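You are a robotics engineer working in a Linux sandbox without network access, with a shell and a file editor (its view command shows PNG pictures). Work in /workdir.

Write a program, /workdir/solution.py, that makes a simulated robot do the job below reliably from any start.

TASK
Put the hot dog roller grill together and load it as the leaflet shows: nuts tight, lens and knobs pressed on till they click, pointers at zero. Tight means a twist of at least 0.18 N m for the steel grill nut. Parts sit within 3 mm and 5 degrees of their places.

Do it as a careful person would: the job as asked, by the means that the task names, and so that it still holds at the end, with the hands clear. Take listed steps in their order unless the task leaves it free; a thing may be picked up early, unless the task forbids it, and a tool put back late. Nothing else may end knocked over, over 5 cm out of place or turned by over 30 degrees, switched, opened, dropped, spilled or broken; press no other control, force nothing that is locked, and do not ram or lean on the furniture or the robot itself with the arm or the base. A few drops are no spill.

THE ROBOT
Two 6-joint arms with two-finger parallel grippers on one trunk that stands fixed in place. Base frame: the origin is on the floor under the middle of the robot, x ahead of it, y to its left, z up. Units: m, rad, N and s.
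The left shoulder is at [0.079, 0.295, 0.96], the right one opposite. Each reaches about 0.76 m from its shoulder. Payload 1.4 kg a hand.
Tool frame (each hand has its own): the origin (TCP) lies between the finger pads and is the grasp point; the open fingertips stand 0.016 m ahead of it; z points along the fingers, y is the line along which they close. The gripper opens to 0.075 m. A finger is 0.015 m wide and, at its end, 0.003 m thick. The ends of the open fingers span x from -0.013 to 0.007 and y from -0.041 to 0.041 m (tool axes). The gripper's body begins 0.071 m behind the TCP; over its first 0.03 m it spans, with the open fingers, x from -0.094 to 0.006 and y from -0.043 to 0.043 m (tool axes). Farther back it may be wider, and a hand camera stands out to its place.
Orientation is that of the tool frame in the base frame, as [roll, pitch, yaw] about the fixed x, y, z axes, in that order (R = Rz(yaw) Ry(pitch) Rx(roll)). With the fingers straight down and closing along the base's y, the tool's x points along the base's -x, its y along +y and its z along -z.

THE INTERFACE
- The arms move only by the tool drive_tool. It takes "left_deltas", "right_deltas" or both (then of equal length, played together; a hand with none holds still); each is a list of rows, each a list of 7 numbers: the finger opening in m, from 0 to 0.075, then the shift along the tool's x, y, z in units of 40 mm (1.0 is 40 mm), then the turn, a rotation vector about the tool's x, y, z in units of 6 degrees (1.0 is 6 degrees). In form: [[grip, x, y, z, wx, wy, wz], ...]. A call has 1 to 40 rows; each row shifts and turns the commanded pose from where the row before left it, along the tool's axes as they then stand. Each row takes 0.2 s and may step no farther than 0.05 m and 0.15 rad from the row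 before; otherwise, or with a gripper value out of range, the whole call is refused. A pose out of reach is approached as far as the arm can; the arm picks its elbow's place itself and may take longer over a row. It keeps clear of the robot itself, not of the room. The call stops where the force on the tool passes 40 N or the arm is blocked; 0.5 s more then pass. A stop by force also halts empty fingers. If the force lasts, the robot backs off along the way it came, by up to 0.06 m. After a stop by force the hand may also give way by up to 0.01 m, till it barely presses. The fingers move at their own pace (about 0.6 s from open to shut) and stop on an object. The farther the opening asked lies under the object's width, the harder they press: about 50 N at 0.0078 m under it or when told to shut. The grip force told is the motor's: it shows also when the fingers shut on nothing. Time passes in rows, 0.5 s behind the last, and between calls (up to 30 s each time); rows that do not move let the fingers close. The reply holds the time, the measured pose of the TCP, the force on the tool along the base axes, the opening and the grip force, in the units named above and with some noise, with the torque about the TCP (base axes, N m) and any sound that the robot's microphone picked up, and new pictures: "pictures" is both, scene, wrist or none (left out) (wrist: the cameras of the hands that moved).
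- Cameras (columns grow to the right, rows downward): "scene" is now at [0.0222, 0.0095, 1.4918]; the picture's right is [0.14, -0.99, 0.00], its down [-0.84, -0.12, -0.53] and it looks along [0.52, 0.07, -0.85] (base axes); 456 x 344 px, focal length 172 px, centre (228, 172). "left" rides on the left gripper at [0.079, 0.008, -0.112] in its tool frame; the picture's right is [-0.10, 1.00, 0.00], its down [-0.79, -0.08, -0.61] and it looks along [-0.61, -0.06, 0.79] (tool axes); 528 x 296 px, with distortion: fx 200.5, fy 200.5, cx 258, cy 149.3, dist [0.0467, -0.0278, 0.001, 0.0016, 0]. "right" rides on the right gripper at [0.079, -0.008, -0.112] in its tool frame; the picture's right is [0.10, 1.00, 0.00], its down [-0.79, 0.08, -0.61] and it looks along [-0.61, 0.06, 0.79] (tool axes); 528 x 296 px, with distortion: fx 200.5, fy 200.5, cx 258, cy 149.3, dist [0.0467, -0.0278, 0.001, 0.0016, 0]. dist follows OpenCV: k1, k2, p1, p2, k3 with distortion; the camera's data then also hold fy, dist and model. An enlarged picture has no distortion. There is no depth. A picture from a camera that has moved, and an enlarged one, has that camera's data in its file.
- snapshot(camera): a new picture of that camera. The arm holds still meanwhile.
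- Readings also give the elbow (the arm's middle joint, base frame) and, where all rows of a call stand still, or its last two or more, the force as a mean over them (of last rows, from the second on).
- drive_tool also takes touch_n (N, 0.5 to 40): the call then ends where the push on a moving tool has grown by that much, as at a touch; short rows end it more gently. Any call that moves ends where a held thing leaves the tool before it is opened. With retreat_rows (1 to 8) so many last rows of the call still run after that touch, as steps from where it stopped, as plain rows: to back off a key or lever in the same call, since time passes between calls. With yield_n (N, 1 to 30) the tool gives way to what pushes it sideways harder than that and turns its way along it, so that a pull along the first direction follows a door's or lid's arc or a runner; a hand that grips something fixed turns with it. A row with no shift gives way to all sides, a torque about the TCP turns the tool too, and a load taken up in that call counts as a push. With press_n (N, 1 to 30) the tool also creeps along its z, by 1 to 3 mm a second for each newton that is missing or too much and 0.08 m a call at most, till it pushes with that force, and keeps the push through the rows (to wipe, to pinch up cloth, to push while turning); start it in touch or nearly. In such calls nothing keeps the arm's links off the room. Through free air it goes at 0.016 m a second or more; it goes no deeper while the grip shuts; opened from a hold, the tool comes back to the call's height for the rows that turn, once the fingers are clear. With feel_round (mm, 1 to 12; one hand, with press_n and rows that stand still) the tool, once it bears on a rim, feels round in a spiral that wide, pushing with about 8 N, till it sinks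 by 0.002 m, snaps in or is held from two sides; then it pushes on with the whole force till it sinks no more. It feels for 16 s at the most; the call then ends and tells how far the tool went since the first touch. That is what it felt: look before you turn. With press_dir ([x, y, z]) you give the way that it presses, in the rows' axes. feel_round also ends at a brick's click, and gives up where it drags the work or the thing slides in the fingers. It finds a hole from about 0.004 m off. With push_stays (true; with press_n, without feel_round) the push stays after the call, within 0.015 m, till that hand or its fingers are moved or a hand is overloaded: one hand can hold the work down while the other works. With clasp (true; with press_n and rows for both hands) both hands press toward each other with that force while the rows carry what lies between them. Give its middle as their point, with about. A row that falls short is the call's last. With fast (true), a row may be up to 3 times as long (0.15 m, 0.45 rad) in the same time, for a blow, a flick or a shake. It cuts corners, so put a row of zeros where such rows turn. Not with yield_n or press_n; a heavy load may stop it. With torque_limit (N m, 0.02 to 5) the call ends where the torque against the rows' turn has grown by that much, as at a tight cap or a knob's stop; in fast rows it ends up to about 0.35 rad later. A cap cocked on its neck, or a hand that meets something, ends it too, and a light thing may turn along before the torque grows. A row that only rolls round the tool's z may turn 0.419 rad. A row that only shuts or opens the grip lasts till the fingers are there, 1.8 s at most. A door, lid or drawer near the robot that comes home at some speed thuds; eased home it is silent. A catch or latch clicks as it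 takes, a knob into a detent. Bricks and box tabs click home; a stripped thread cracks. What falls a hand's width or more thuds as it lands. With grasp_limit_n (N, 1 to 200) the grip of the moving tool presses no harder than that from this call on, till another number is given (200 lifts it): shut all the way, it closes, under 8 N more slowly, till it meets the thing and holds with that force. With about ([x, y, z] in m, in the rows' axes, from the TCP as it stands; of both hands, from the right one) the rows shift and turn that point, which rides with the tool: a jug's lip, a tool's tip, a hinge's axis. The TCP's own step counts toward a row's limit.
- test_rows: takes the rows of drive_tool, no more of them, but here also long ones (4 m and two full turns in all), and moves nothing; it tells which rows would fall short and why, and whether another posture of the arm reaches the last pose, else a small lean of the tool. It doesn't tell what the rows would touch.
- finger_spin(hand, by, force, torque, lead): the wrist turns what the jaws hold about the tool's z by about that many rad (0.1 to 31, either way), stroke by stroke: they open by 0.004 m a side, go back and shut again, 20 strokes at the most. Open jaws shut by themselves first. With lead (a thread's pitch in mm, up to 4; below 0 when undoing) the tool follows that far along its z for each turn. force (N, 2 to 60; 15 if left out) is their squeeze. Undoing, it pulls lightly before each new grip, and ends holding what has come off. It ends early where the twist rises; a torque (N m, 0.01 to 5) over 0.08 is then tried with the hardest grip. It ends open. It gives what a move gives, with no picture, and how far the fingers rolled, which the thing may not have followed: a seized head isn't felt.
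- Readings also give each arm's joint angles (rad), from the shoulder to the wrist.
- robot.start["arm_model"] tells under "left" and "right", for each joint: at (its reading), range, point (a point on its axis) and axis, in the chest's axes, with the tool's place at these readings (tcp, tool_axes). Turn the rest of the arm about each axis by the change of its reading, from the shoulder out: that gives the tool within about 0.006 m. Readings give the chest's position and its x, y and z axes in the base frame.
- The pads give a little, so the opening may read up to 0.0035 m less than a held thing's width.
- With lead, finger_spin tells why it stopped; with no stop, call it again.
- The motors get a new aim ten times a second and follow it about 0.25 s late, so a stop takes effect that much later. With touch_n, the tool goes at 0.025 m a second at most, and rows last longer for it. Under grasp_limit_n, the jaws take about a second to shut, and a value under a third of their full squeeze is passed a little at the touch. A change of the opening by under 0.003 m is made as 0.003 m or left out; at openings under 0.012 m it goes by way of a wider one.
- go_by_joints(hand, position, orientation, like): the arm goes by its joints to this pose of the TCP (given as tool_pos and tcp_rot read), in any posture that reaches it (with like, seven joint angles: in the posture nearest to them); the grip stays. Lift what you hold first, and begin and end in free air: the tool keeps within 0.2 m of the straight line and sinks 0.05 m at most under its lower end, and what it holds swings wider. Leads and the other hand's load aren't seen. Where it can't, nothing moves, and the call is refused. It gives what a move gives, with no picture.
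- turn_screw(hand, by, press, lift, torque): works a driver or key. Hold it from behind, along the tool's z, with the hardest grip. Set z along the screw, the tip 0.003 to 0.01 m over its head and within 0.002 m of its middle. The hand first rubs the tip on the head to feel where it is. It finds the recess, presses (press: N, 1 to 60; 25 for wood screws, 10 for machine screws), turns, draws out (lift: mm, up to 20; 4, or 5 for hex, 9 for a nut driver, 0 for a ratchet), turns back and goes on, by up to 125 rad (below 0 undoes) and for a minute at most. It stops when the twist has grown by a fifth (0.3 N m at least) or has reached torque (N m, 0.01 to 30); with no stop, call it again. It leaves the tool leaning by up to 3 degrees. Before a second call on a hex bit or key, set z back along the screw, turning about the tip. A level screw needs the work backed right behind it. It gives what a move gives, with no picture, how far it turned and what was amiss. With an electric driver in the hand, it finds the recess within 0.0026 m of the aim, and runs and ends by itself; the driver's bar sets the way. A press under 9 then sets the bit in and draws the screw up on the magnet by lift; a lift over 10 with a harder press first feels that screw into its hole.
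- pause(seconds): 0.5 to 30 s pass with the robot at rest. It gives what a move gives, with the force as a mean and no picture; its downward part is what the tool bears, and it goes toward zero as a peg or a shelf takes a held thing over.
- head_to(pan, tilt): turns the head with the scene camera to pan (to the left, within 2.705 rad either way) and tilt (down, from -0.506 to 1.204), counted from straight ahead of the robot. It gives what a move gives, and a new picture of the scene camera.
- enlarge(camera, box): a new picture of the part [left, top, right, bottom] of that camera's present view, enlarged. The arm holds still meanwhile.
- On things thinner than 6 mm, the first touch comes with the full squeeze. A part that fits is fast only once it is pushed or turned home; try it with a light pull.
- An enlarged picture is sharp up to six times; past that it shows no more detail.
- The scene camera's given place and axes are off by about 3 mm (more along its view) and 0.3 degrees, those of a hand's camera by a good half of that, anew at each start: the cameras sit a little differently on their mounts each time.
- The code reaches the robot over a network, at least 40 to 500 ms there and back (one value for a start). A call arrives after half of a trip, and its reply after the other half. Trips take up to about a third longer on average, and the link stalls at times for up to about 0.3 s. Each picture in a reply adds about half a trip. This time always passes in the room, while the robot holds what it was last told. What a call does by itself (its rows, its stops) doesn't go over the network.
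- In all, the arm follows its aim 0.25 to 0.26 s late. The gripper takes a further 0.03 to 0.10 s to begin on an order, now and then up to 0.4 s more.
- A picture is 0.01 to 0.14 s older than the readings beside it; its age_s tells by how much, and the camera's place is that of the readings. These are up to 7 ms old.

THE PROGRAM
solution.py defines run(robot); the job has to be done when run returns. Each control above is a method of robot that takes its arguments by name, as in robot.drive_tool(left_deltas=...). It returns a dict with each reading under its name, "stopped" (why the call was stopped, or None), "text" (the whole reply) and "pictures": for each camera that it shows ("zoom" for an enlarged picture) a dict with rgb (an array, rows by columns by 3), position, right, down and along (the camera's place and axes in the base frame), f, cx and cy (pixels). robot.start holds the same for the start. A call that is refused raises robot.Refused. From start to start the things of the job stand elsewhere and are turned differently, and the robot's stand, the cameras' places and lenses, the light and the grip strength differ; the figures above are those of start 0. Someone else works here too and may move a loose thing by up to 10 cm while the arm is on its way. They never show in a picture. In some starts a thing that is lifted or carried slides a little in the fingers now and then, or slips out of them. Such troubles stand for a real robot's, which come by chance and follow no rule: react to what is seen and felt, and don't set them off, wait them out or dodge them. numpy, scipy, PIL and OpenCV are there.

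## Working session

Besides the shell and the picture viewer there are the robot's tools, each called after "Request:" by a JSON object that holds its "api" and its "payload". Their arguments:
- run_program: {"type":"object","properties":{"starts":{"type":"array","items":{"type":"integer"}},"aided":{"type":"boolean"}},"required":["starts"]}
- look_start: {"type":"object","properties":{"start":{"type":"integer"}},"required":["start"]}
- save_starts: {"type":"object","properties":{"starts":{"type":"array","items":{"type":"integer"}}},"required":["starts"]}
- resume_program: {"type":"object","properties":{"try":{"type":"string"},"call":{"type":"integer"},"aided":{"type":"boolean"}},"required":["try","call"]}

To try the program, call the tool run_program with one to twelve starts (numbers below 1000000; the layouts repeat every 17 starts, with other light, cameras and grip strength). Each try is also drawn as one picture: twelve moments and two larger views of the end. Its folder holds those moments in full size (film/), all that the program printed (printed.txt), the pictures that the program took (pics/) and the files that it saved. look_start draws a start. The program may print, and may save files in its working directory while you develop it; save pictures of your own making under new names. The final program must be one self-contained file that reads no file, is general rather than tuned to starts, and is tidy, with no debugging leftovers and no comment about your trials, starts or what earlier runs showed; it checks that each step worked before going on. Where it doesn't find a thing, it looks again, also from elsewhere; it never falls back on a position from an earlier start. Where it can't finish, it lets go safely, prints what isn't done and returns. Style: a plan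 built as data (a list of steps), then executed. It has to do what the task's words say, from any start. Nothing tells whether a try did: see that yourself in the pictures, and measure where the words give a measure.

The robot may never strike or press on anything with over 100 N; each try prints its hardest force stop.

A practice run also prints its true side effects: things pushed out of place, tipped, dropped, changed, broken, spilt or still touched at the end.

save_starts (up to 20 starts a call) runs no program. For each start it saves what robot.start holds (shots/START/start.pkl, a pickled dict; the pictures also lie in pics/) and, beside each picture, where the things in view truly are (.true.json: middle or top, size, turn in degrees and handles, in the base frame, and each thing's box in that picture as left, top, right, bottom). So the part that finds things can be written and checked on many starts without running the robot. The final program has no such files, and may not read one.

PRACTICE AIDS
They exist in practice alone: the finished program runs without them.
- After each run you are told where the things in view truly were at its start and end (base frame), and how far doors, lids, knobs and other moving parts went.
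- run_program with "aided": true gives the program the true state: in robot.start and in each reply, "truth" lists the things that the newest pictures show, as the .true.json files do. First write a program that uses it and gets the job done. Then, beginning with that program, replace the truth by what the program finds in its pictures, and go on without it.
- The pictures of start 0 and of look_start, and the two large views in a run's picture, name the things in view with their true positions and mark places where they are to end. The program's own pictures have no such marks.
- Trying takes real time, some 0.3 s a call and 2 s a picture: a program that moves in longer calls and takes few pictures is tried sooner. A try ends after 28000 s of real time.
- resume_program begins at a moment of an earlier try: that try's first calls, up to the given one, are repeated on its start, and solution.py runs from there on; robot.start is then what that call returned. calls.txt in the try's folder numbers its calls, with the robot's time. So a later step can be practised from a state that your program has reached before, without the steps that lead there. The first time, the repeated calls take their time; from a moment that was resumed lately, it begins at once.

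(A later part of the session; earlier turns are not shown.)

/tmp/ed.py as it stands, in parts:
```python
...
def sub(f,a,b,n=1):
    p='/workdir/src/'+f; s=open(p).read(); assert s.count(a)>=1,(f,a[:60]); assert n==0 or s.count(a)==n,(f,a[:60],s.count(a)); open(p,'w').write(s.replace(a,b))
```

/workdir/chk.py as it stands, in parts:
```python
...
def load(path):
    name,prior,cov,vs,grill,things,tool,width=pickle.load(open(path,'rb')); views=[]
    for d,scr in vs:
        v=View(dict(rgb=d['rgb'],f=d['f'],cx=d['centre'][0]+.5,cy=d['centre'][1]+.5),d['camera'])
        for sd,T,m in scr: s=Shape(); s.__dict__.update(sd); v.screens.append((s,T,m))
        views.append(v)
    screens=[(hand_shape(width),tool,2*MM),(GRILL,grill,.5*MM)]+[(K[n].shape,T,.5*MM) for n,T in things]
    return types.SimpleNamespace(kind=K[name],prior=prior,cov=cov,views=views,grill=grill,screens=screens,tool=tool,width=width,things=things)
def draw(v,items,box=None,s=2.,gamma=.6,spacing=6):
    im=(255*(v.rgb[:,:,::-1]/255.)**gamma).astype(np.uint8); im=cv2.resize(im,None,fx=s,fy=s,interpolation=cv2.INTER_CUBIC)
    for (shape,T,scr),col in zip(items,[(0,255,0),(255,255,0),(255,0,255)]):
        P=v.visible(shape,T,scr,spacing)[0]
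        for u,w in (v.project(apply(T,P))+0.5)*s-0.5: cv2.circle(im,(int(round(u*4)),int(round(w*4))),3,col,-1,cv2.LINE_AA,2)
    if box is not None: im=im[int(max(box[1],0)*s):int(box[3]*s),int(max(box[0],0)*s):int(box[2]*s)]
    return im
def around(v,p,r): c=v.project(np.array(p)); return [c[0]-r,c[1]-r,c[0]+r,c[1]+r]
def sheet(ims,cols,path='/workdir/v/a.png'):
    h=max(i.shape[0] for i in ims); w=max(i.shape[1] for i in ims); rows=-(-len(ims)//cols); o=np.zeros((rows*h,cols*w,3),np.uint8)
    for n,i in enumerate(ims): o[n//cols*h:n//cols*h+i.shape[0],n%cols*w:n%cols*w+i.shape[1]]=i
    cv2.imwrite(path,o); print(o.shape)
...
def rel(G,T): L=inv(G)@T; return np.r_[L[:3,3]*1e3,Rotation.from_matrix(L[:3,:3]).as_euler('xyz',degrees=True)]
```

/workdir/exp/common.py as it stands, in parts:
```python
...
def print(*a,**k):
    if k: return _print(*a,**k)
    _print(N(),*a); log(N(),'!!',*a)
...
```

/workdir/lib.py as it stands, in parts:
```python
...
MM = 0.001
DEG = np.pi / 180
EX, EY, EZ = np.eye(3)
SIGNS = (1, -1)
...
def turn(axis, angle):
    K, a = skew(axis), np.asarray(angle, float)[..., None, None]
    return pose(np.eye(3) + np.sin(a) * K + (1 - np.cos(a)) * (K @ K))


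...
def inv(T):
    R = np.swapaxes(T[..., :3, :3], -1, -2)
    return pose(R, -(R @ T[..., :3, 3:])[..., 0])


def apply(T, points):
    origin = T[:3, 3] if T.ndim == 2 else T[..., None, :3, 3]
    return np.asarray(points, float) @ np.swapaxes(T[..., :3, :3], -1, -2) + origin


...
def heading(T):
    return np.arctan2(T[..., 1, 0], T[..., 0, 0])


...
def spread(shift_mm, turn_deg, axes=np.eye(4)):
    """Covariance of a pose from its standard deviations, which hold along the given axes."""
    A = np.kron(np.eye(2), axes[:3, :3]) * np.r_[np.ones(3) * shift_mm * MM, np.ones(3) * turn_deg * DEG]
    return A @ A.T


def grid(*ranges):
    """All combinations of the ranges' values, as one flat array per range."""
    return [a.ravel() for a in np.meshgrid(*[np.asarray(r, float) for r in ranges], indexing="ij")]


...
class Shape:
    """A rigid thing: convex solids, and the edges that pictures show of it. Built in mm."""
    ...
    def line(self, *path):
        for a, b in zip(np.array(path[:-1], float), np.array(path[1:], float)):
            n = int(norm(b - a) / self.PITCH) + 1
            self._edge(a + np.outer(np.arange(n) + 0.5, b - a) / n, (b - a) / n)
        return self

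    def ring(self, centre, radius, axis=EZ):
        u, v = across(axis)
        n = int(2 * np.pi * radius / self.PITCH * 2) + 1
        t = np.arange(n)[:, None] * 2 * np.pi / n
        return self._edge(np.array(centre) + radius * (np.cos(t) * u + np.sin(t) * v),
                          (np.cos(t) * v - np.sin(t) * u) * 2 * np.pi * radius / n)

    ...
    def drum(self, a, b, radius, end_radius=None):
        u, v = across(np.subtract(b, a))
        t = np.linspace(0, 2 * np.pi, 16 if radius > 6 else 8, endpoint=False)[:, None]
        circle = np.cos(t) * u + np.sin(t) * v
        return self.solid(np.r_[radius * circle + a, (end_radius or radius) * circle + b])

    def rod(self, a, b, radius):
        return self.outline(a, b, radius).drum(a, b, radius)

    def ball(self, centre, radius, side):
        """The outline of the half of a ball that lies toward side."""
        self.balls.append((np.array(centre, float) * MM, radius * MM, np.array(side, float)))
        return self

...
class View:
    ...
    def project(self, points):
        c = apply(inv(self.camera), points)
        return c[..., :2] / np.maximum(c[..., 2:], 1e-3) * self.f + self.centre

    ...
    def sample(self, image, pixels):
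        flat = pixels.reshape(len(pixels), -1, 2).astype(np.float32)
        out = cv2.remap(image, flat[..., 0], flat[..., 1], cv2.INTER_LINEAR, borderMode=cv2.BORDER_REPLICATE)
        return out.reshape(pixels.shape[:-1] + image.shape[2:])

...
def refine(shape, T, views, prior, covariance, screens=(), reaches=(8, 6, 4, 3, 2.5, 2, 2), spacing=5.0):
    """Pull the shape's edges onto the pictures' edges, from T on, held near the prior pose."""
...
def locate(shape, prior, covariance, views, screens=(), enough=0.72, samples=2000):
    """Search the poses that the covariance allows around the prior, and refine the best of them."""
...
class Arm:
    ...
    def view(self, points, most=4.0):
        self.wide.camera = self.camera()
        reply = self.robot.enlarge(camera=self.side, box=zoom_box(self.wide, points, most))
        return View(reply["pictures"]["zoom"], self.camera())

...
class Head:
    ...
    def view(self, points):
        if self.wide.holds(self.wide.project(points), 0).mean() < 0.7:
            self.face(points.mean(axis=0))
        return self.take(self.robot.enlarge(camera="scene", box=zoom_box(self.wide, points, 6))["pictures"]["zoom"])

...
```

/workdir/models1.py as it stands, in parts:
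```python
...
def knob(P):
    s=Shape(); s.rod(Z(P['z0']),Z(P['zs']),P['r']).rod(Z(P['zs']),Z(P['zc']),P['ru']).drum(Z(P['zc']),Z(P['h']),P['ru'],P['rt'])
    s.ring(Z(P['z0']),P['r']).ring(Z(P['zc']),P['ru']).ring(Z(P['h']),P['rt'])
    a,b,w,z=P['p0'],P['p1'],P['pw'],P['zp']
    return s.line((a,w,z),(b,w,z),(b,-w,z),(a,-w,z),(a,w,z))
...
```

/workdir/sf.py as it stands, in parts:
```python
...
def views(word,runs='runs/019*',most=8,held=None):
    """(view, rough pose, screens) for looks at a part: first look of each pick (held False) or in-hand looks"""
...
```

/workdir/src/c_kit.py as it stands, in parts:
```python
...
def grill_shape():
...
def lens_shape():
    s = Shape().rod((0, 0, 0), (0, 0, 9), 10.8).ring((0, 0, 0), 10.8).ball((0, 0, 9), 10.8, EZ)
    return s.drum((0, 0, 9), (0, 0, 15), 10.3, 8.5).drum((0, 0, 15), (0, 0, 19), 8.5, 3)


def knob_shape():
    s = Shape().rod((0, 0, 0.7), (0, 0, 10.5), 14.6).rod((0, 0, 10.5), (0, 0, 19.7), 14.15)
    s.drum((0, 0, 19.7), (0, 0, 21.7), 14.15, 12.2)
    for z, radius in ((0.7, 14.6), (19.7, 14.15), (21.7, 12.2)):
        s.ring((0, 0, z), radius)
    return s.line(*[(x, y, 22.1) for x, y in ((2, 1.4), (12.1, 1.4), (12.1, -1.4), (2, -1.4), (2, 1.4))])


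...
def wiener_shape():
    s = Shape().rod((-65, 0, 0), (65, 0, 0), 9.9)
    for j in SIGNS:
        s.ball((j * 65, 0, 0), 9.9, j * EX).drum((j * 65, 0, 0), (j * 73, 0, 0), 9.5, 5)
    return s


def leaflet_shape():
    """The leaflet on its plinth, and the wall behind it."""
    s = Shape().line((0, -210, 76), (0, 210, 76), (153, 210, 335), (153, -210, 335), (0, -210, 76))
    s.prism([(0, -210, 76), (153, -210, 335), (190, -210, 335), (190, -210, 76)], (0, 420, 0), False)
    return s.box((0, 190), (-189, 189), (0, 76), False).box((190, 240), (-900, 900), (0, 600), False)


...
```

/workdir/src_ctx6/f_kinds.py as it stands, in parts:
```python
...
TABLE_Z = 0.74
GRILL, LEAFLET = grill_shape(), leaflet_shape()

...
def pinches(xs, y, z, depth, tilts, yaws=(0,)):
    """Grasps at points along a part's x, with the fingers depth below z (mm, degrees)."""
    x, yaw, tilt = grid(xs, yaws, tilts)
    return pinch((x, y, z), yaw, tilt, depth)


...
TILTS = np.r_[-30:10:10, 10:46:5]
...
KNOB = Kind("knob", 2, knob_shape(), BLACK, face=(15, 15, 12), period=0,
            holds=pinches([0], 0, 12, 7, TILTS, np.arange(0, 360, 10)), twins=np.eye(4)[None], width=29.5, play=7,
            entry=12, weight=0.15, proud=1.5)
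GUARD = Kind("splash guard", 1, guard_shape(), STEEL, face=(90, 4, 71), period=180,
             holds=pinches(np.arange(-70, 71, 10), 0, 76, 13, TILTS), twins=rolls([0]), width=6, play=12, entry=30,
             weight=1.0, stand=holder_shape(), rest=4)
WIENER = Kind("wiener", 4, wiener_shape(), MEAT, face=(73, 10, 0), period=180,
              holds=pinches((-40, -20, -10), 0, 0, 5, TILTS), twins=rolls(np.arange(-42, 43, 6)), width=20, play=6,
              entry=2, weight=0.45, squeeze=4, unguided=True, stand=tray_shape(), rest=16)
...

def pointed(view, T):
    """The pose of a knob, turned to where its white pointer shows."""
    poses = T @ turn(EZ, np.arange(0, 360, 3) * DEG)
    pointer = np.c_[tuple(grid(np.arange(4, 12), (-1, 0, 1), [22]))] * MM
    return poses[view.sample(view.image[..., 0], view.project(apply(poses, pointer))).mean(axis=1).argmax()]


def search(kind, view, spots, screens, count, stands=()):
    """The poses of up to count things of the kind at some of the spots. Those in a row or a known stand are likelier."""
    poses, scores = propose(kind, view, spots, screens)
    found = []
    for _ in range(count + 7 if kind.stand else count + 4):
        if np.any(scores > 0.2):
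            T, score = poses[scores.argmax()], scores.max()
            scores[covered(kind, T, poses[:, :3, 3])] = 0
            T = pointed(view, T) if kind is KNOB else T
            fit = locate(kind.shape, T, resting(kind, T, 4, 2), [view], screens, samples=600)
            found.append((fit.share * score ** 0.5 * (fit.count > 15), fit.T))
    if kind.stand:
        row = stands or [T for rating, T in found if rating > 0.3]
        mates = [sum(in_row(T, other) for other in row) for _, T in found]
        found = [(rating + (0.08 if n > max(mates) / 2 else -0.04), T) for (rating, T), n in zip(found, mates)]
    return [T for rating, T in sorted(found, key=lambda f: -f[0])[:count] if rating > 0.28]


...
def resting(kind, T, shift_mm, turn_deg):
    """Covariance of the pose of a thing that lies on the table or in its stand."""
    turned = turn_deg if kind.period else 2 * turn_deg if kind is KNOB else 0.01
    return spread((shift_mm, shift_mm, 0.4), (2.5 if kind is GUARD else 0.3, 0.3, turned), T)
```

```bash
cd /workdir && cp -r src src_ctx7 && cat /tmp/ed.py && cat > /tmp/e1.py <<'E'
import sys; sys.path.insert(0,'/tmp')
from ed import sub
# ---- models
sub('c_kit.py','''    s = Shape().rod((0, 0, 0), (0, 0, 9), 10.8).ring((0, 0, 0), 10.8).ball((0, 0, 9), 10.8, EZ)''',
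'''    s = Shape().rod((0, 0, 0), (0, 0, 9), 10.65).ring((0, 0, 0), 10.65).ball((0, 0, 9), 10.65, EZ)''')
sub('c_kit.py','''    s = Shape().rod((0, 0, 0.7), (0, 0, 10.5), 14.6).rod((0, 0, 10.5), (0, 0, 19.7), 14.15)
    s.drum((0, 0, 19.7), (0, 0, 21.7), 14.15, 12.2)
    for z, radius in ((0.7, 14.6), (19.7, 14.15), (21.7, 12.2)):
        s.ring((0, 0, z), radius)
    return s.line(*[(x, y, 22.1) for x, y in ((2, 1.4), (12.1, 1.4), (12.1, -1.4), (2, -1.4), (2, 1.4))])
''','''    s = Shape().rod((0, 0, 0.8), (0, 0, 10.5), 14.8).rod((0, 0, 10.5), (0, 0, 19.85), 14.4)
    s.drum((0, 0, 19.85), (0, 0, 22), 14.4, 12.4)
    for z, radius in ((0.8, 14.8), (19.85, 14.4), (22, 12.4)):
        s.ring((0, 0, z), radius)
    return s


def pointer_shape():
    """The white bar on a knob."""
    return Shape().line((2, 1.3, 22.1), (11.5, 1.3, 22.1)).line((2, -1.3, 22.1), (11.5, -1.3, 22.1))
''')
sub('c_kit.py','''    s = Shape().rod((-65, 0, 0), (65, 0, 0), 9.9)
    for j in SIGNS:
        s.ball((j * 65, 0, 0), 9.9, j * EX)''','''    s = Shape().rod((-65, 0, 0), (65, 0, 0), 9.8)
    for j in SIGNS:
        s.ball((j * 65, 0, 0), 9.8, j * EX)''')
sub('f_kinds.py','GRILL, LEAFLET = grill_shape(), leaflet_shape()','GRILL, LEAFLET, POINTER = grill_shape(), leaflet_shape(), pointer_shape()')
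sub('f_kinds.py','''def pointed(view, T):
    """The pose of a knob, turned to where its white pointer shows."""
    poses = T @ turn(EZ, np.arange(0, 360, 3) * DEG)
    pointer = np.c_[tuple(grid(np.arange(4, 12), (-1, 0, 1), [22]))] * MM
    return poses[view.sample(view.image[..., 0], view.project(apply(poses, pointer))).mean(axis=1).argmax()]
''','''def pointing(kind, view, T):
    """The turn about its own axis that takes a knob at T to where its pointer shows. Other things need none."""
    if kind is not KNOB:
        return np.eye(4)
    poses = T @ turn(EZ, np.arange(0, 360, 3) * DEG)
    bar = np.c_[tuple(grid(np.arange(4, 12), (-0.8, 0, 0.8), [22]))] * MM
    best = poses[view.sample(view.image[..., 0], view.project(apply(poses, bar))).mean(axis=1).argmax()]
    fit = refine(POINTER, best, [view], best, spread(0.3, (0.01, 0.01, 4), best), reaches=(4, 3, 2), spacing=2)
    return turn(EZ, heading(inv(T) @ fit.T))
''')
sub('f_kinds.py','''            T = pointed(view, T) if kind is KNOB else T
            fit = locate(kind.shape, T, resting(kind, T, 4, 2), [view], screens, samples=600)
            found.append((fit.share * score ** 0.5 * (fit.count > 15), fit.T))''','''            fit = locate(kind.shape, T, resting(kind, T, 4, 2), [view], screens, samples=600)
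            found.append((fit.share * score ** 0.5 * (fit.count > 15), fit.T @ pointing(kind, view, fit.T)))''')
sub('f_kinds.py','''    turned = turn_deg if kind.period else 2 * turn_deg if kind is KNOB else 0.01
    return spread((shift_mm, shift_mm, 0.4), (2.5 if kind is GUARD else 0.3, 0.3, turned), T)''','''    turns = 2.5 if kind is GUARD else 0.3, 0.3, turn_deg if kind.period else 0.01
    return spread((shift_mm, shift_mm, 0.4), turns, T)''')
sub('f_kinds.py','pinches((-40, -20, -10), 0, 0, 5, TILTS)','pinches((-40, -20, -10), 0, 0, 4, TILTS)')
E
python3 /tmp/e1.py; sh mklib.sh; cat > t1.py <<'E'
from chk import *
import re
ims=[]
for d in ('runs/019_start17','runs/019_start19','runs/019_start24','runs/019_start23'):
    for f in sorted(glob.glob(d+'/chk_*.pkl')):
        c=load(f)
        if c.kind is not KNOB: continue
        fit=locate(KNOB.shape,c.prior,spread((0.4,0.4,2),(1,1,.01)),c.views,c.screens); v=c.views[0]; R=pointing(KNOB,v,fit.T); R2=pointing(KNOB,c.views[1],fit.T)
        print(f[5:],rel(c.grill,fit.T),f'share {fit.share:.2f} yaw hand {heading(inv(c.grill)@fit.T@R)/DEG:.1f} head {heading(inv(c.grill)@fit.T@R2)/DEG:.1f}')
        ims.append(cv2.resize(draw(v,[(POINTER,fit.T@R,[]),(KNOB.shape,fit.T,c.screens)],around(v,apply(fit.T,(0,0,.015)),70),s=2,spacing=8),(240,240)))
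sheet(ims,6)
E
python3 t1.py
```

```text
import re
def sub(f,a,b,n=1):
    p='/workdir/src/'+f; s=open(p).read(); assert s.count(a)>=1,(f,a[:60]); assert n==0 or s.count(a)==n,(f,a[:60],s.count(a)); open(p,'w').write(s.replace(a,b))
019_start17/chk_0624.pkl [-87.88  54.94  45.32   0.27  -0.29  -0.  ] share 0.74 yaw hand 9.7 head 12.0
019_start17/chk_0706.pkl [-87.78 -55.17  45.98  -0.13  -0.21   0.  ] share 0.69 yaw hand -8.4 head -9.0
019_start17/chk_0718.pkl [-87.93 -54.91  45.29   0.17  -0.05  -0.  ] share 0.70 yaw hand -5.6 head -12.0
019_start19/chk_0660.pkl [-87.86  54.74  46.45   0.    -0.17  -0.  ] share 0.75 yaw hand -0.2 head 6.0
019_start19/chk_0674.pkl [-87.83  54.88  45.26   0.01  -0.17  -0.  ] share 0.74 yaw hand 0.1 head 6.3
019_start19/chk_0709.pkl [-87.54 -54.98  46.22   0.14   0.26   0.  ] share 0.71 yaw hand 0.2 head -126.0
019_start19/chk_0723.pkl [-87.56 -55.01  44.78  -0.17  -0.15   0.  ] share 0.76 yaw hand 0.2 head 0.6
019_start24/chk_0599.pkl [-87.34  55.1   45.93   0.26   0.22   0.  ] share 0.70 yaw hand -8.6 head -9.0
019_start24/chk_0612.pkl [-87.94  54.93  45.47   0.01  -0.17  -0.  ] share 0.75 yaw hand -9.9 head -6.0
019_start24/chk_0669.pkl [-87.62 -55.27  46.11  -0.05  -0.15   0.  ] share 0.70 yaw hand 0.3 head -2.0
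019_start24/chk_0683.pkl [-87.99 -55.    45.43   0.02  -0.18  -0.  ] share 0.72 yaw hand 0.4 head -3.1
(480, 1440, 3)
```

View /workdir/v/a.png

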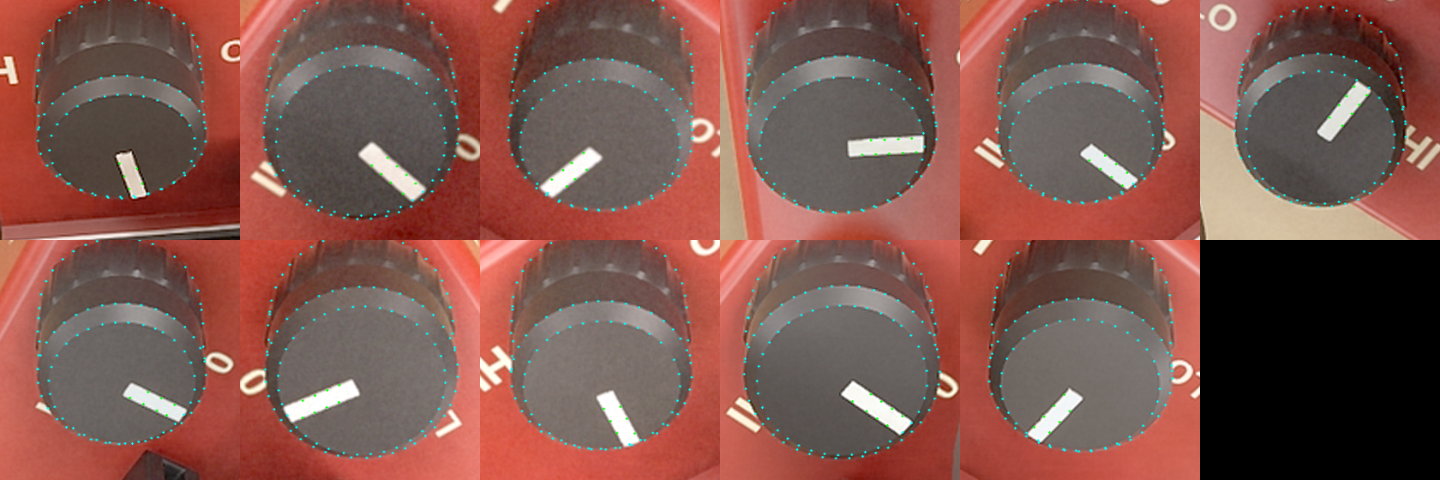

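```bash
cd /workdir && for s in 17 24; do awk '/STEP left knob/,/STEP splash/' runs/019_start$s/trace.txt | grep -E ">>|<<|!!|STOP|HEARD|SEE . knob|STEP|jaws" | cut -c1-150; done
```

```text
#540 == STEP left knob t 1184 cpu 72
#540 >> pick knob left cost 2.7 hold [-4 0 22] tilt 20 lean 0 [-202.3 51.2 -0.3] yaw -26.1
#542 SEE l knob ok share 0.67 n 232 off [-2.2 0.3 2.1 -0.1 -0.1 0.2] sd [0.19 0.13 0.22 0.20 0.18 2.82] tool [-0.6 0.8 -1.7 0.2 0.2 0.0] 0.4s
#546  jaws l 0.0 -> 28.6 f 50 moved [-0.3 0.7 -1.1 0.0 -0.1 -0.1] F [-0.1 0.9 -1.0]
#548 SEE l knob ok share 0.73 n 161 off [0.2 -0.1 0.3 0.2 0.4 0.0] sd [0.19 0.14 0.16 0.24 0.19 1.50] tool [-0.0 -0.0 0.0 -0.0 -0.0 0.0] 0.3s
#550 SEE l knob ok share 0.70 n 85 off [0.3 0.0 -0.2 0.0 -0.1 0.1] sd [0.51 0.11 0.37 0.24 0.40 1.49] tool [0.0 -0.0 -0.0 -0.0 -0.0 0.0] 0.3s
#554 SEE l knob ok share 0.67 n 98 off [-0.1 0.0 0.2 -0.0 -0.2 0.0] sd [0.46 0.10 0.38 0.22 0.36 1.48] tool [-0.0 -0.0 0.0 -0.0 0.0 0.0] 0.3s
#561 << lower False [-86.5 54.1 56.2] yaw -0.1
#563 SEE l knob ok share 0.72 n 87 off [0.1 -0.0 -0.2 0.0 0.3 0.1] sd [0.46 0.09 0.35 0.21 0.37 1.47] tool [0.0 -0.0 0.0 -0.0 -0.0 0.0] 0.3s
#566 SEE l knob ok share 0.71 n 96 off [-0.2 0.0 0.2 -0.0 -0.1 0.0] sd [0.42 0.09 0.32 0.20 0.33 1.46] tool [-0.0 -0.0 0.0 -0.0 0.0 0.0] 0.3s
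#577 << lower False [-90.3 56.2 53.3] yaw -0.1
#578 HEARD snap
#579 SEE l knob ok share 0.75 n 111 off [-0.0 -0.0 0.0 -0.0 -0.5 0.1] sd [0.36 0.08 0.27 0.18 0.28 1.43] tool [0.0 -0.0 -0.0 -0.0 -0.0 0.0] 0.3s
#584 SEE l knob ok share 0.74 n 111 off [0.0 0.0 -0.0 0.0 -0.5 0.0] sd [0.36 0.08 0.27 0.17 0.27 1.42] tool [0.0 0.0 0.0 0.0 0.0 0.0] 0.3s
#591 HEARD pop
#591 !! left knob: the knob doesn't go into its place
#591 >> recover {'keep_hold': True}
#592  jaws l 0.0 -> 28.3 f 50 moved [0.3 0.3 0.2 0.0 -0.1 -0.1] F [-0.8 0.3 -1.4]
#594  jaws l 0.0 -> 28.3 f 50 moved [0.0 0.0 0.0 0.0 -0.0 0.0] F [0.7 -0.1 0.5]
#598 SEE l knob ok share 0.72 n 84 off [0.6 0.0 -0.3 -0.0 -1.7 -0.1] sd [0.51 0.08 0.39 0.16 0.42 1.40] tool [-0.0 0.0 -0.0 0.0 0.0 -0.0] 0.3s
#601 SEE l knob ok share 0.70 n 100 off [-0.1 0.0 0.2 -0.0 -0.3 -0.2] sd [0.41 0.07 0.35 0.17 0.34 1.38] tool [0.0 0.0 -0.0 0.0 0.0 -0.0] 0.3s
#608 << lower False [-87.0 54.9 56.9] yaw -0.1
#610 SEE l knob ok share 0.69 n 93 off [0.1 0.0 -0.1 -0.0 0.1 -0.1] sd [0.44 0.07 0.38 0.17 0.38 1.37] tool [-0.0 0.0 -0.0 0.0 0.0 -0.0] 0.3s
#613 SEE l knob ok share 0.69 n 99 off [-0.1 0.0 0.1 -0.0 -0.1 -0.1] sd [0.41 0.07 0.35 0.16 0.34 1.35] tool [-0.0 0.0 -0.0 0.0 0.0 -0.0] 0.3s
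#619 HEARD snap
#619 << lower True [-90.4 55.7 45.9] yaw -0.0
#621  jaws l 43.5 -> 43.2 f 0 moved [-0.4 -0.5 -1.5 -0.1 -0.1 0.2] F [0.4 -0.1 1.3]
#624 << check knob share 0.57 n 156 off [-0.4 0.0 -0.6 0.1 -1.2 0.2] sd [0.34 0.13 0.31 0.40 0.34 2.95]
#624 >> press 
#639 !! left knob: the knob hasn't clicked
#639 >> recover {'keep_hold': True}
#641  jaws l 0.0 -> 0.0 f 38 moved [0.1 -0.0 -0.0 0.0 0.0 -0.0] F [-0.9 0.4 -0.1]
#643 >> press 
#658 !! left knob: the knob hasn't clicked
#658 >> recover {'keep_hold': False}
#660  jaws l 0.0 -> 0.0 f 38 moved [-0.1 0.0 -0.1 -0.0 0.0 0.0] F [0.6 -0.6 0.5]
#662 >> press 
#679 !! left knob: the knob hasn't clicked
#679 >> recover {'keep_hold': True}
#681  jaws l 0.0 -> 0.0 f 39 moved [-0.1 0.0 -0.0 -0.0 0.0 0.0] F [0.4 -0.9 -0.5]
#683 !! GAVE UP left knob it went wrong too often
#683 == STEP right knob t 1388 cpu 80
#683 >> pick knob right cost 3.1 hold [-0 0 21] tilt 0 lean 0 [-206.3 -108.2 -0.3] yaw 179.5
#686 SEE r knob ok share 0.60 n 223 off [-2.1 -1.4 2.6 0.1 0.1 -0.2] sd [0.12 0.15 0.29 0.24 0.24 2.23] tool [-0.2 -0.2 -2.2 -0.0 0.1 -0.0] 0.4s
#689  jaws r 0.0 -> 28.6 f 50 moved [-0.3 -0.6 -1.0 -0.3 0.1 0.3] F [-0.3 -0.5 0.3]
#691 SEE r knob ok share 0.49 n 207 off [-0.2 0.5 0.7 -0.1 0.3 -0.0] sd [0.15 0.17 0.23 0.27 0.31 1.28] tool [-0.0 -0.0 0.0 0.0 0.0 0.0] 0.4s
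#693 SEE r knob ok share 0.59 n 138 off [0.1 -0.1 -0.2 -0.0 -0.1 -0.1] sd [0.19 0.25 0.40 0.34 0.32 1.27] tool [0.0 0.0 -0.0 0.0 0.0 -0.0] 0.3s
#696 SEE r knob ok share 0.61 n 141 off [-0.1 0.2 0.6 -0.2 -0.2 -0.1] sd [0.18 0.25 0.38 0.33 0.29 1.24] tool [0.0 0.0 0.0 0.0 -0.0 -0.0] 0.3s
#701 << lower True [-89.2 -54.5 47.7] yaw 0.2
#703  jaws r 43.5 -> 43.4 f 0 moved [-1.3 -0.3 0.1 0.0 0.3 0.3] F [-0.1 0.2 -0.6]
#706 << check knob share 0.56 n 217 off [-0.5 0.2 0.9 -0.7 -0.7 -0.1] sd [0.16 0.18 0.35 0.35 0.35 2.86]
#706 >> press 
#714 HEARD snap
#718 << check knob share 0.64 n 232 off [-0.7 -0.2 1.2 0.6 -0.6 -0.8] sd [0.20 0.15 0.28 0.32 0.33 2.73]
#718 == STEP splash guard t 1453 cpu 85
#570 == STEP left knob t 1186 cpu 72
#570 >> pick knob left cost 3.0 hold [-0 -0 21] tilt 0 lean 0 [-167.1 63.4 -0.2] yaw -162.4
#572 SEE l knob ok share 0.73 n 227 off [-1.7 3.6 2.3 -0.1 0.0 -0.1] sd [0.08 0.15 0.25 0.22 0.21 2.58] tool [-0.4 -0.0 -1.9 0.0 0.1 -0.0] 0.4s
#578  jaws l 0.0 -> 28.4 f 58 moved [-0.3 0.0 -0.1 0.0 0.1 0.0] F [-0.3 0.6 0.8]
#580 SEE l knob ok share 0.64 n 205 off [-0.3 -1.0 0.2 -0.1 0.2 -0.1] sd [0.12 0.19 0.22 0.22 0.32 1.25] tool [-0.0 -0.0 0.0 -0.0 0.0 0.0] 0.4s
#582 SEE l knob ok share 0.63 n 133 off [0.2 0.3 -0.2 0.5 -0.3 0.0] sd [0.20 0.28 0.40 0.35 0.31 1.24] tool [-0.0 -0.0 -0.0 -0.0 0.0 0.0] 0.4s
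#585 SEE l knob ok share 0.64 n 139 off [-0.1 -0.2 0.2 -0.2 0.1 -0.1] sd [0.17 0.25 0.36 0.32 0.27 1.19] tool [0.0 -0.0 -0.0 -0.0 -0.0 -0.0] 0.4s
#594 << lower True [-87.9 55.1 47.8] yaw -0.1
#596  jaws l 43.5 -> 43.3 f 0 moved [-0.0 0.2 0.4 0.2 0.1 -0.1] F [-0.7 1.1 0.2]
#599 << check knob share 0.60 n 215 off [-0.1 -0.3 1.0 1.1 -0.1 -0.1] sd [0.14 0.18 0.32 0.34 0.35 2.92]
#599 >> press 
#608 HEARD snap
#612 << check knob share 0.66 n 225 off [-0.8 0.1 1.4 -0.4 -0.8 -0.0] sd [0.20 0.14 0.28 0.33 0.31 2.91]
#612 == STEP right knob t 1252 cpu 76
#612 >> pick knob right cost 3.1 hold [-0 0 21] tilt 0 lean 0 [-183.0 -112.4 -0.3] yaw 170.8
#615 SEE r knob ok share 0.72 n 222 off [-1.7 -2.2 2.7 0.1 0.1 -2.1] sd [0.11 0.17 0.28 0.24 0.24 0.59] tool [-0.3 -0.0 -2.2 0.0 0.1 0.0] 0.4s
#620  jaws r 0.0 -> 28.7 f 57 moved [0.1 0.1 0.0 0.0 -0.0 0.0] F [-0.9 -0.2 0.3]
#622 SEE r knob ok share 0.67 n 205 off [0.3 -0.2 0.3 -0.1 0.3 -0.0] sd [0.12 0.16 0.20 0.22 0.28 0.51] tool [0.0 -0.0 0.0 0.0 -0.0 0.0] 0.4s
#624 SEE r knob ok share 0.75 n 131 off [0.1 -0.2 -0.2 -0.3 -0.2 0.1] sd [0.20 0.27 0.38 0.37 0.29 0.46] tool [-0.0 0.0 -0.0 0.0 0.0 0.0] 0.3s
#628 SEE r knob ok share 0.78 n 143 off [-0.0 0.0 -0.0 0.0 0.0 0.1] sd [0.16 0.21 0.31 0.30 0.25 0.41] tool [0.0 -0.0 -0.0 0.0 -0.0 0.0] 0.3s
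#634 << lower False [-86.2 -54.4 57.6] yaw 0.1
#636 SEE r knob ok share 0.76 n 137 off [0.0 0.0 0.0 0.0 0.0 0.1] sd [0.16 0.23 0.34 0.31 0.25 0.37] tool [-0.0 0.0 -0.0 0.0 -0.0 0.0] 0.3s
#640 SEE r knob ok share 0.77 n 138 off [-0.0 0.0 -0.0 0.0 0.0 0.0] sd [0.15 0.22 0.32 0.30 0.24 0.35] tool [0.0 0.0 -0.0 0.0 -0.0 0.0] 0.3s
#650 << lower False [-85.9 -54.5 57.4] yaw -0.0
#652 SEE r knob ok share 0.77 n 134 off [0.1 -0.1 -0.0 -0.1 -0.1 0.0] sd [0.16 0.24 0.35 0.32 0.24 0.33] tool [0.0 0.0 -0.0 0.0 -0.0 0.0] 0.3s
#656 SEE r knob ok share 0.76 n 139 off [-0.0 0.0 0.0 0.0 0.0 0.0] sd [0.16 0.24 0.34 0.31 0.23 0.31] tool [-0.0 -0.0 0.0 0.0 -0.0 0.0] 0.3s
#664 << lower True [-88.2 -54.4 47.7] yaw 0.3
#666  jaws r 43.5 -> 43.7 f 0 moved [-2.4 -1.5 -3.3 0.0 0.4 0.3] F [-2.4 -1.7 -0.5]
#669 << check knob share 0.66 n 214 off [-0.3 0.1 1.0 -0.7 -0.7 0.8] sd [0.16 0.18 0.33 0.34 0.34 0.76]
#669 >> press 
#679 HEARD snap
#683 << check knob share 0.66 n 229 off [-0.6 -0.2 1.2 0.4 -0.9 0.5] sd [0.20 0.14 0.29 0.29 0.33 0.84]
#683 == STEP splash guard t 1360 cpu 82
```

```bash
cd /workdir; wc -l src/*; cat mk.sh mklib.sh; cat src/a_geom.py src/b_*.py
```

```text
   107 src/a_geom.py
   128 src/b_shape.py
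   182 src/c_kit.py
   218 src/d_vision.py
    79 src/e_kinematics.py
   177 src/f_kinds.py
   217 src/g_arm.py
    70 src/h_head.py
   370 src/i_scene.py
   513 src/j_job.py
    46 src/k_plan.py
    43 src/kin0.py
  2150 total
sh mklib.sh; cat lib.py exp/rec.py exp/common.py exp/$1.py > solution.py; python3 -c "import ast;ast.parse(open('solution.py').read())"
cat src/[a-y]_*.py > lib.py
"""Assemble the hot dog roller grill and load it.

The head camera finds the grill and its parts by fitting edge models to enlarged pictures. The hand
cameras correct the arms' own readings against the same models, and guide each grasp and each fit.
The job is the list of steps that make_plan returns; run works through it.
"""
import itertools
from contextlib import contextmanager, suppress
from dataclasses import dataclass, field

import cv2
import numpy as np
from scipy.spatial import ConvexHull
from scipy.spatial.transform import Rotation

MM = 0.001
DEG = np.pi / 180
EX, EY, EZ = np.eye(3)
SIGNS = (1, -1)


# ---------------------------------------------------------------- poses (4 x 4 matrices, or stacks of them)

def skew(v):
    return np.array([[0, -v[2], v[1]], [v[2], 0, -v[0]], [-v[1], v[0], 0]], float)


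def pose(R=np.eye(3), p=(0, 0, 0)):
    R, p = np.asarray(R, float), np.asarray(p, float)
    T = np.zeros(np.broadcast_shapes(R.shape[:-2], p.shape[:-1]) + (4, 4))
    T[..., :3, :3], T[..., :3, 3], T[..., 3, 3] = R, p, 1
    return T


def turn(axis, angle):
    K, a = skew(axis), np.asarray(angle, float)[..., None, None]
    return pose(np.eye(3) + np.sin(a) * K + (1 - np.cos(a)) * (K @ K))


def at(x=0.0, y=0.0, z=0.0):
    return pose(p=np.stack(np.broadcast_arrays(x, y, z), axis=-1))


def inv(T):
    R = np.swapaxes(T[..., :3, :3], -1, -2)
    return pose(R, -(R @ T[..., :3, 3:])[..., 0])


def apply(T, points):
    origin = T[:3, 3] if T.ndim == 2 else T[..., None, :3, 3]
    return np.asarray(points, float) @ np.swapaxes(T[..., :3, :3], -1, -2) + origin


def shifted(T, d):
    return pose(T[..., :3, :3], T[..., :3, 3] + d)


def nudged(T, d):
    """T shifted by d[:3] and turned by d[3:] about its own origin, along the outer axes."""
    d = np.array(d, float)
    return pose(Rotation.from_rotvec(d[..., 3:]).as_matrix() @ T[..., :3, :3], T[..., :3, 3] + d[..., :3])


def offset(A, B):
    """The nudge that takes pose A to pose B."""
    R = B[..., :3, :3] @ np.swapaxes(A[..., :3, :3], -1, -2)
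    return np.concatenate([B[..., :3, 3] - A[..., :3, 3], Rotation.from_matrix(R).as_rotvec()], axis=-1)


def norm(v):
    return np.linalg.norm(v, axis=-1)


def unit(v):
    return np.asarray(v, float) / np.maximum(norm(v), 1e-12)[..., None]


def across(axis):
    """Two unit vectors at right angles to an axis and to each other."""
    u = unit(np.cross(axis, EX if abs(axis[0]) < 0.9 * norm(axis) else EY))
    return u, np.cross(unit(axis), u)


def heading(T):
    return np.arctan2(T[..., 1, 0], T[..., 0, 0])


def level(T, z):
    """The upright pose at height z with the place and heading of T."""
    return at(T[..., 0, 3], T[..., 1, 3], z) @ turn(EZ, heading(T))


def wrapped(angle, period=2 * np.pi):
    return (angle + period / 2) % period - period / 2


def spread(shift_mm, turn_deg, axes=np.eye(4)):
    """Covariance of a pose from its standard deviations, which hold along the given axes."""
    A = np.kron(np.eye(2), axes[:3, :3]) * np.r_[np.ones(3) * shift_mm * MM, np.ones(3) * turn_deg * DEG]
    return A @ A.T


def grid(*ranges):
    """All combinations of the ranges' values, as one flat array per range."""
    return [a.ravel() for a in np.meshgrid(*[np.asarray(r, float) for r in ranges], indexing="ij")]


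# ---------------------------------------------------------------- shapes

class Shape:
    """A rigid thing: convex solids, and the edges that pictures show of it. Built in mm."""

    PITCH = 0.7

    def __init__(self):
        self.solids, self.corners, self.rods, self.balls = [], [], [], []
        self.points, self.steps = np.zeros((0, 3)), np.zeros((0, 3))

    def solid(self, corners):
        corners = np.asarray(corners, float) * MM
        planes = ConvexHull(corners).equations
        self.solids.append(planes[np.unique(planes.round(5), axis=0, return_index=True)[1]])
        self.corners.append(corners)
        return self

    def _edge(self, points, steps):
        self.points = np.r_[self.points, points * MM]
        self.steps = np.r_[self.steps, np.broadcast_to(steps, points.shape) * MM]
        return self

    def line(self, *path):
        for a, b in zip(np.array(path[:-1], float), np.array(path[1:], float)):
            n = int(norm(b - a) / self.PITCH) + 1
            self._edge(a + np.outer(np.arange(n) + 0.5, b - a) / n, (b - a) / n)
        return self

    def ring(self, centre, radius, axis=EZ):
        u, v = across(axis)
        n = int(2 * np.pi * radius / self.PITCH * 2) + 1
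        t = np.arange(n)[:, None] * 2 * np.pi / n
        return self._edge(np.array(centre) + radius * (np.cos(t) * u + np.sin(t) * v),
                          (np.cos(t) * v - np.sin(t) * u) * 2 * np.pi * radius / n)

    def prism(self, outline, along, edges=True):
        a = np.asarray(outline, float)
        b = a + along
        if edges:
            self.line(*a, a[0]).line(*b, b[0])
            for p, q in zip(a, b):
                self.line(p, q)
        return self.solid(np.r_[a, b])

    def box(self, x, y, z, edges=True):
        outline = [(x[i], y[j], z[0]) for i, j in ((0, 0), (1, 0), (1, 1), (0, 1))]
        return self.prism(outline, (0, 0, z[1] - z[0]), edges)

    def outline(self, a, b, radius, side=(0, 0, 0)):
        """The outlines of a cylinder, which depend on the point of view; of its half toward side, if that is given."""
        self.rods.append((np.array(a, float) * MM, np.array(b, float) * MM, radius * MM, np.array(side, float)))
        return self

    def drum(self, a, b, radius, end_radius=None):
        u, v = across(np.subtract(b, a))
        t = np.linspace(0, 2 * np.pi, 16 if radius > 6 else 8, endpoint=False)[:, None]
        circle = np.cos(t) * u + np.sin(t) * v
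        return self.solid(np.r_[radius * circle + a, (end_radius or radius) * circle + b])

    def rod(self, a, b, radius):
        return self.outline(a, b, radius).drum(a, b, radius)

    def ball(self, centre, radius, side):
        """The outline of the half of a ball that lies toward side."""
        self.balls.append((np.array(centre, float) * MM, radius * MM, np.array(side, float)))
        return self

    def add(self, other, T):
        """Take in the solids of another shape at T."""
        for planes, corners in zip(other.solids, other.corners):
            normals = planes[:, :3] @ T[:3, :3].T
            self.solids.append(np.c_[normals, planes[:, 3] - normals @ T[:3, 3]])
            self.corners.append(apply(T, corners))
        return self

    def edges(self, eye):
        """Points on all edges and outlines as seen from eye, and the steps between them."""
        points, steps = [self.points], [self.steps]
        for a, b, radius, side in self.rods:
            axis = unit(b - a)
            out = eye - a - (eye - a) @ axis * axis
            k = radius / max(norm(out), radius)
            n = int(norm(b - a) / MM / self.PITCH) + 1
            for sign in (1, -1):
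                rim = radius * (k * unit(out) + sign * np.sqrt(1 - k * k) * np.cross(axis, unit(out)))
                points.append(a + rim + np.outer(np.arange(n) + 0.5, b - a) / n)
                steps.append(np.tile((b - a) / n * (rim @ side >= 0), (n, 1)))
        for centre, radius, side in self.balls:
            k = min(radius / norm(eye - centre), 1.0)
            u, v = across(eye - centre)
            t = np.linspace(0, 2 * np.pi, 96, endpoint=False)[:, None]
            r = radius * np.sqrt(1 - k * k)
            rim = radius * k * unit(eye - centre) + r * (np.cos(t) * u + np.sin(t) * v)
            points.append(centre + rim)
            steps.append((np.cos(t) * v - np.sin(t) * u) * r * 2 * np.pi / 96 * (rim @ side > 0)[:, None])
        return np.concatenate(points), np.concatenate(steps)

    def surface(self):
        """Points spread over the edges and corners."""
        return np.concatenate([self.edges(EZ)[0][::14], *[corners[::2] for corners in self.corners]])

    def hides(self, eye, points, margin):
        """Which points the solids, grown by margin, hide from the eye."""
        hidden = np.zeros(len(points), bool)
        rays = points - eye
        for planes in self.solids:
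            room = margin - planes[:, :3] @ eye - planes[:, 3]
            rate = rays @ planes[:, :3].T
            t = room / np.where(np.abs(rate) < 1e-12, 1e-12, rate)
            enter = np.where(rate < 0, t, 0).max(axis=1, initial=0)
            leave = np.where(rate >= 0, t, 1).min(axis=1, initial=1)
            hidden |= enter < leave
        return hidden

    def gap(self, points, most):
        """A lower bound for each point's distance from the solids, up to most; below 0 inside."""
        def near(points, corners):
            return np.all((points > corners.min(axis=0) - most) & (points < corners.max(axis=0) + most), axis=1)

        gaps = np.full(len(points), float(most))
        rows = np.flatnonzero(near(points, np.concatenate(self.corners)))
        for planes, corners in zip(self.solids, self.corners) if len(rows) else ():
            close = rows[near(points[rows], corners)]
            gaps[close] = np.minimum(gaps[close], (points[close] @ planes[:, :3].T + planes[:, 3]).max(axis=1))
        return gaps
```

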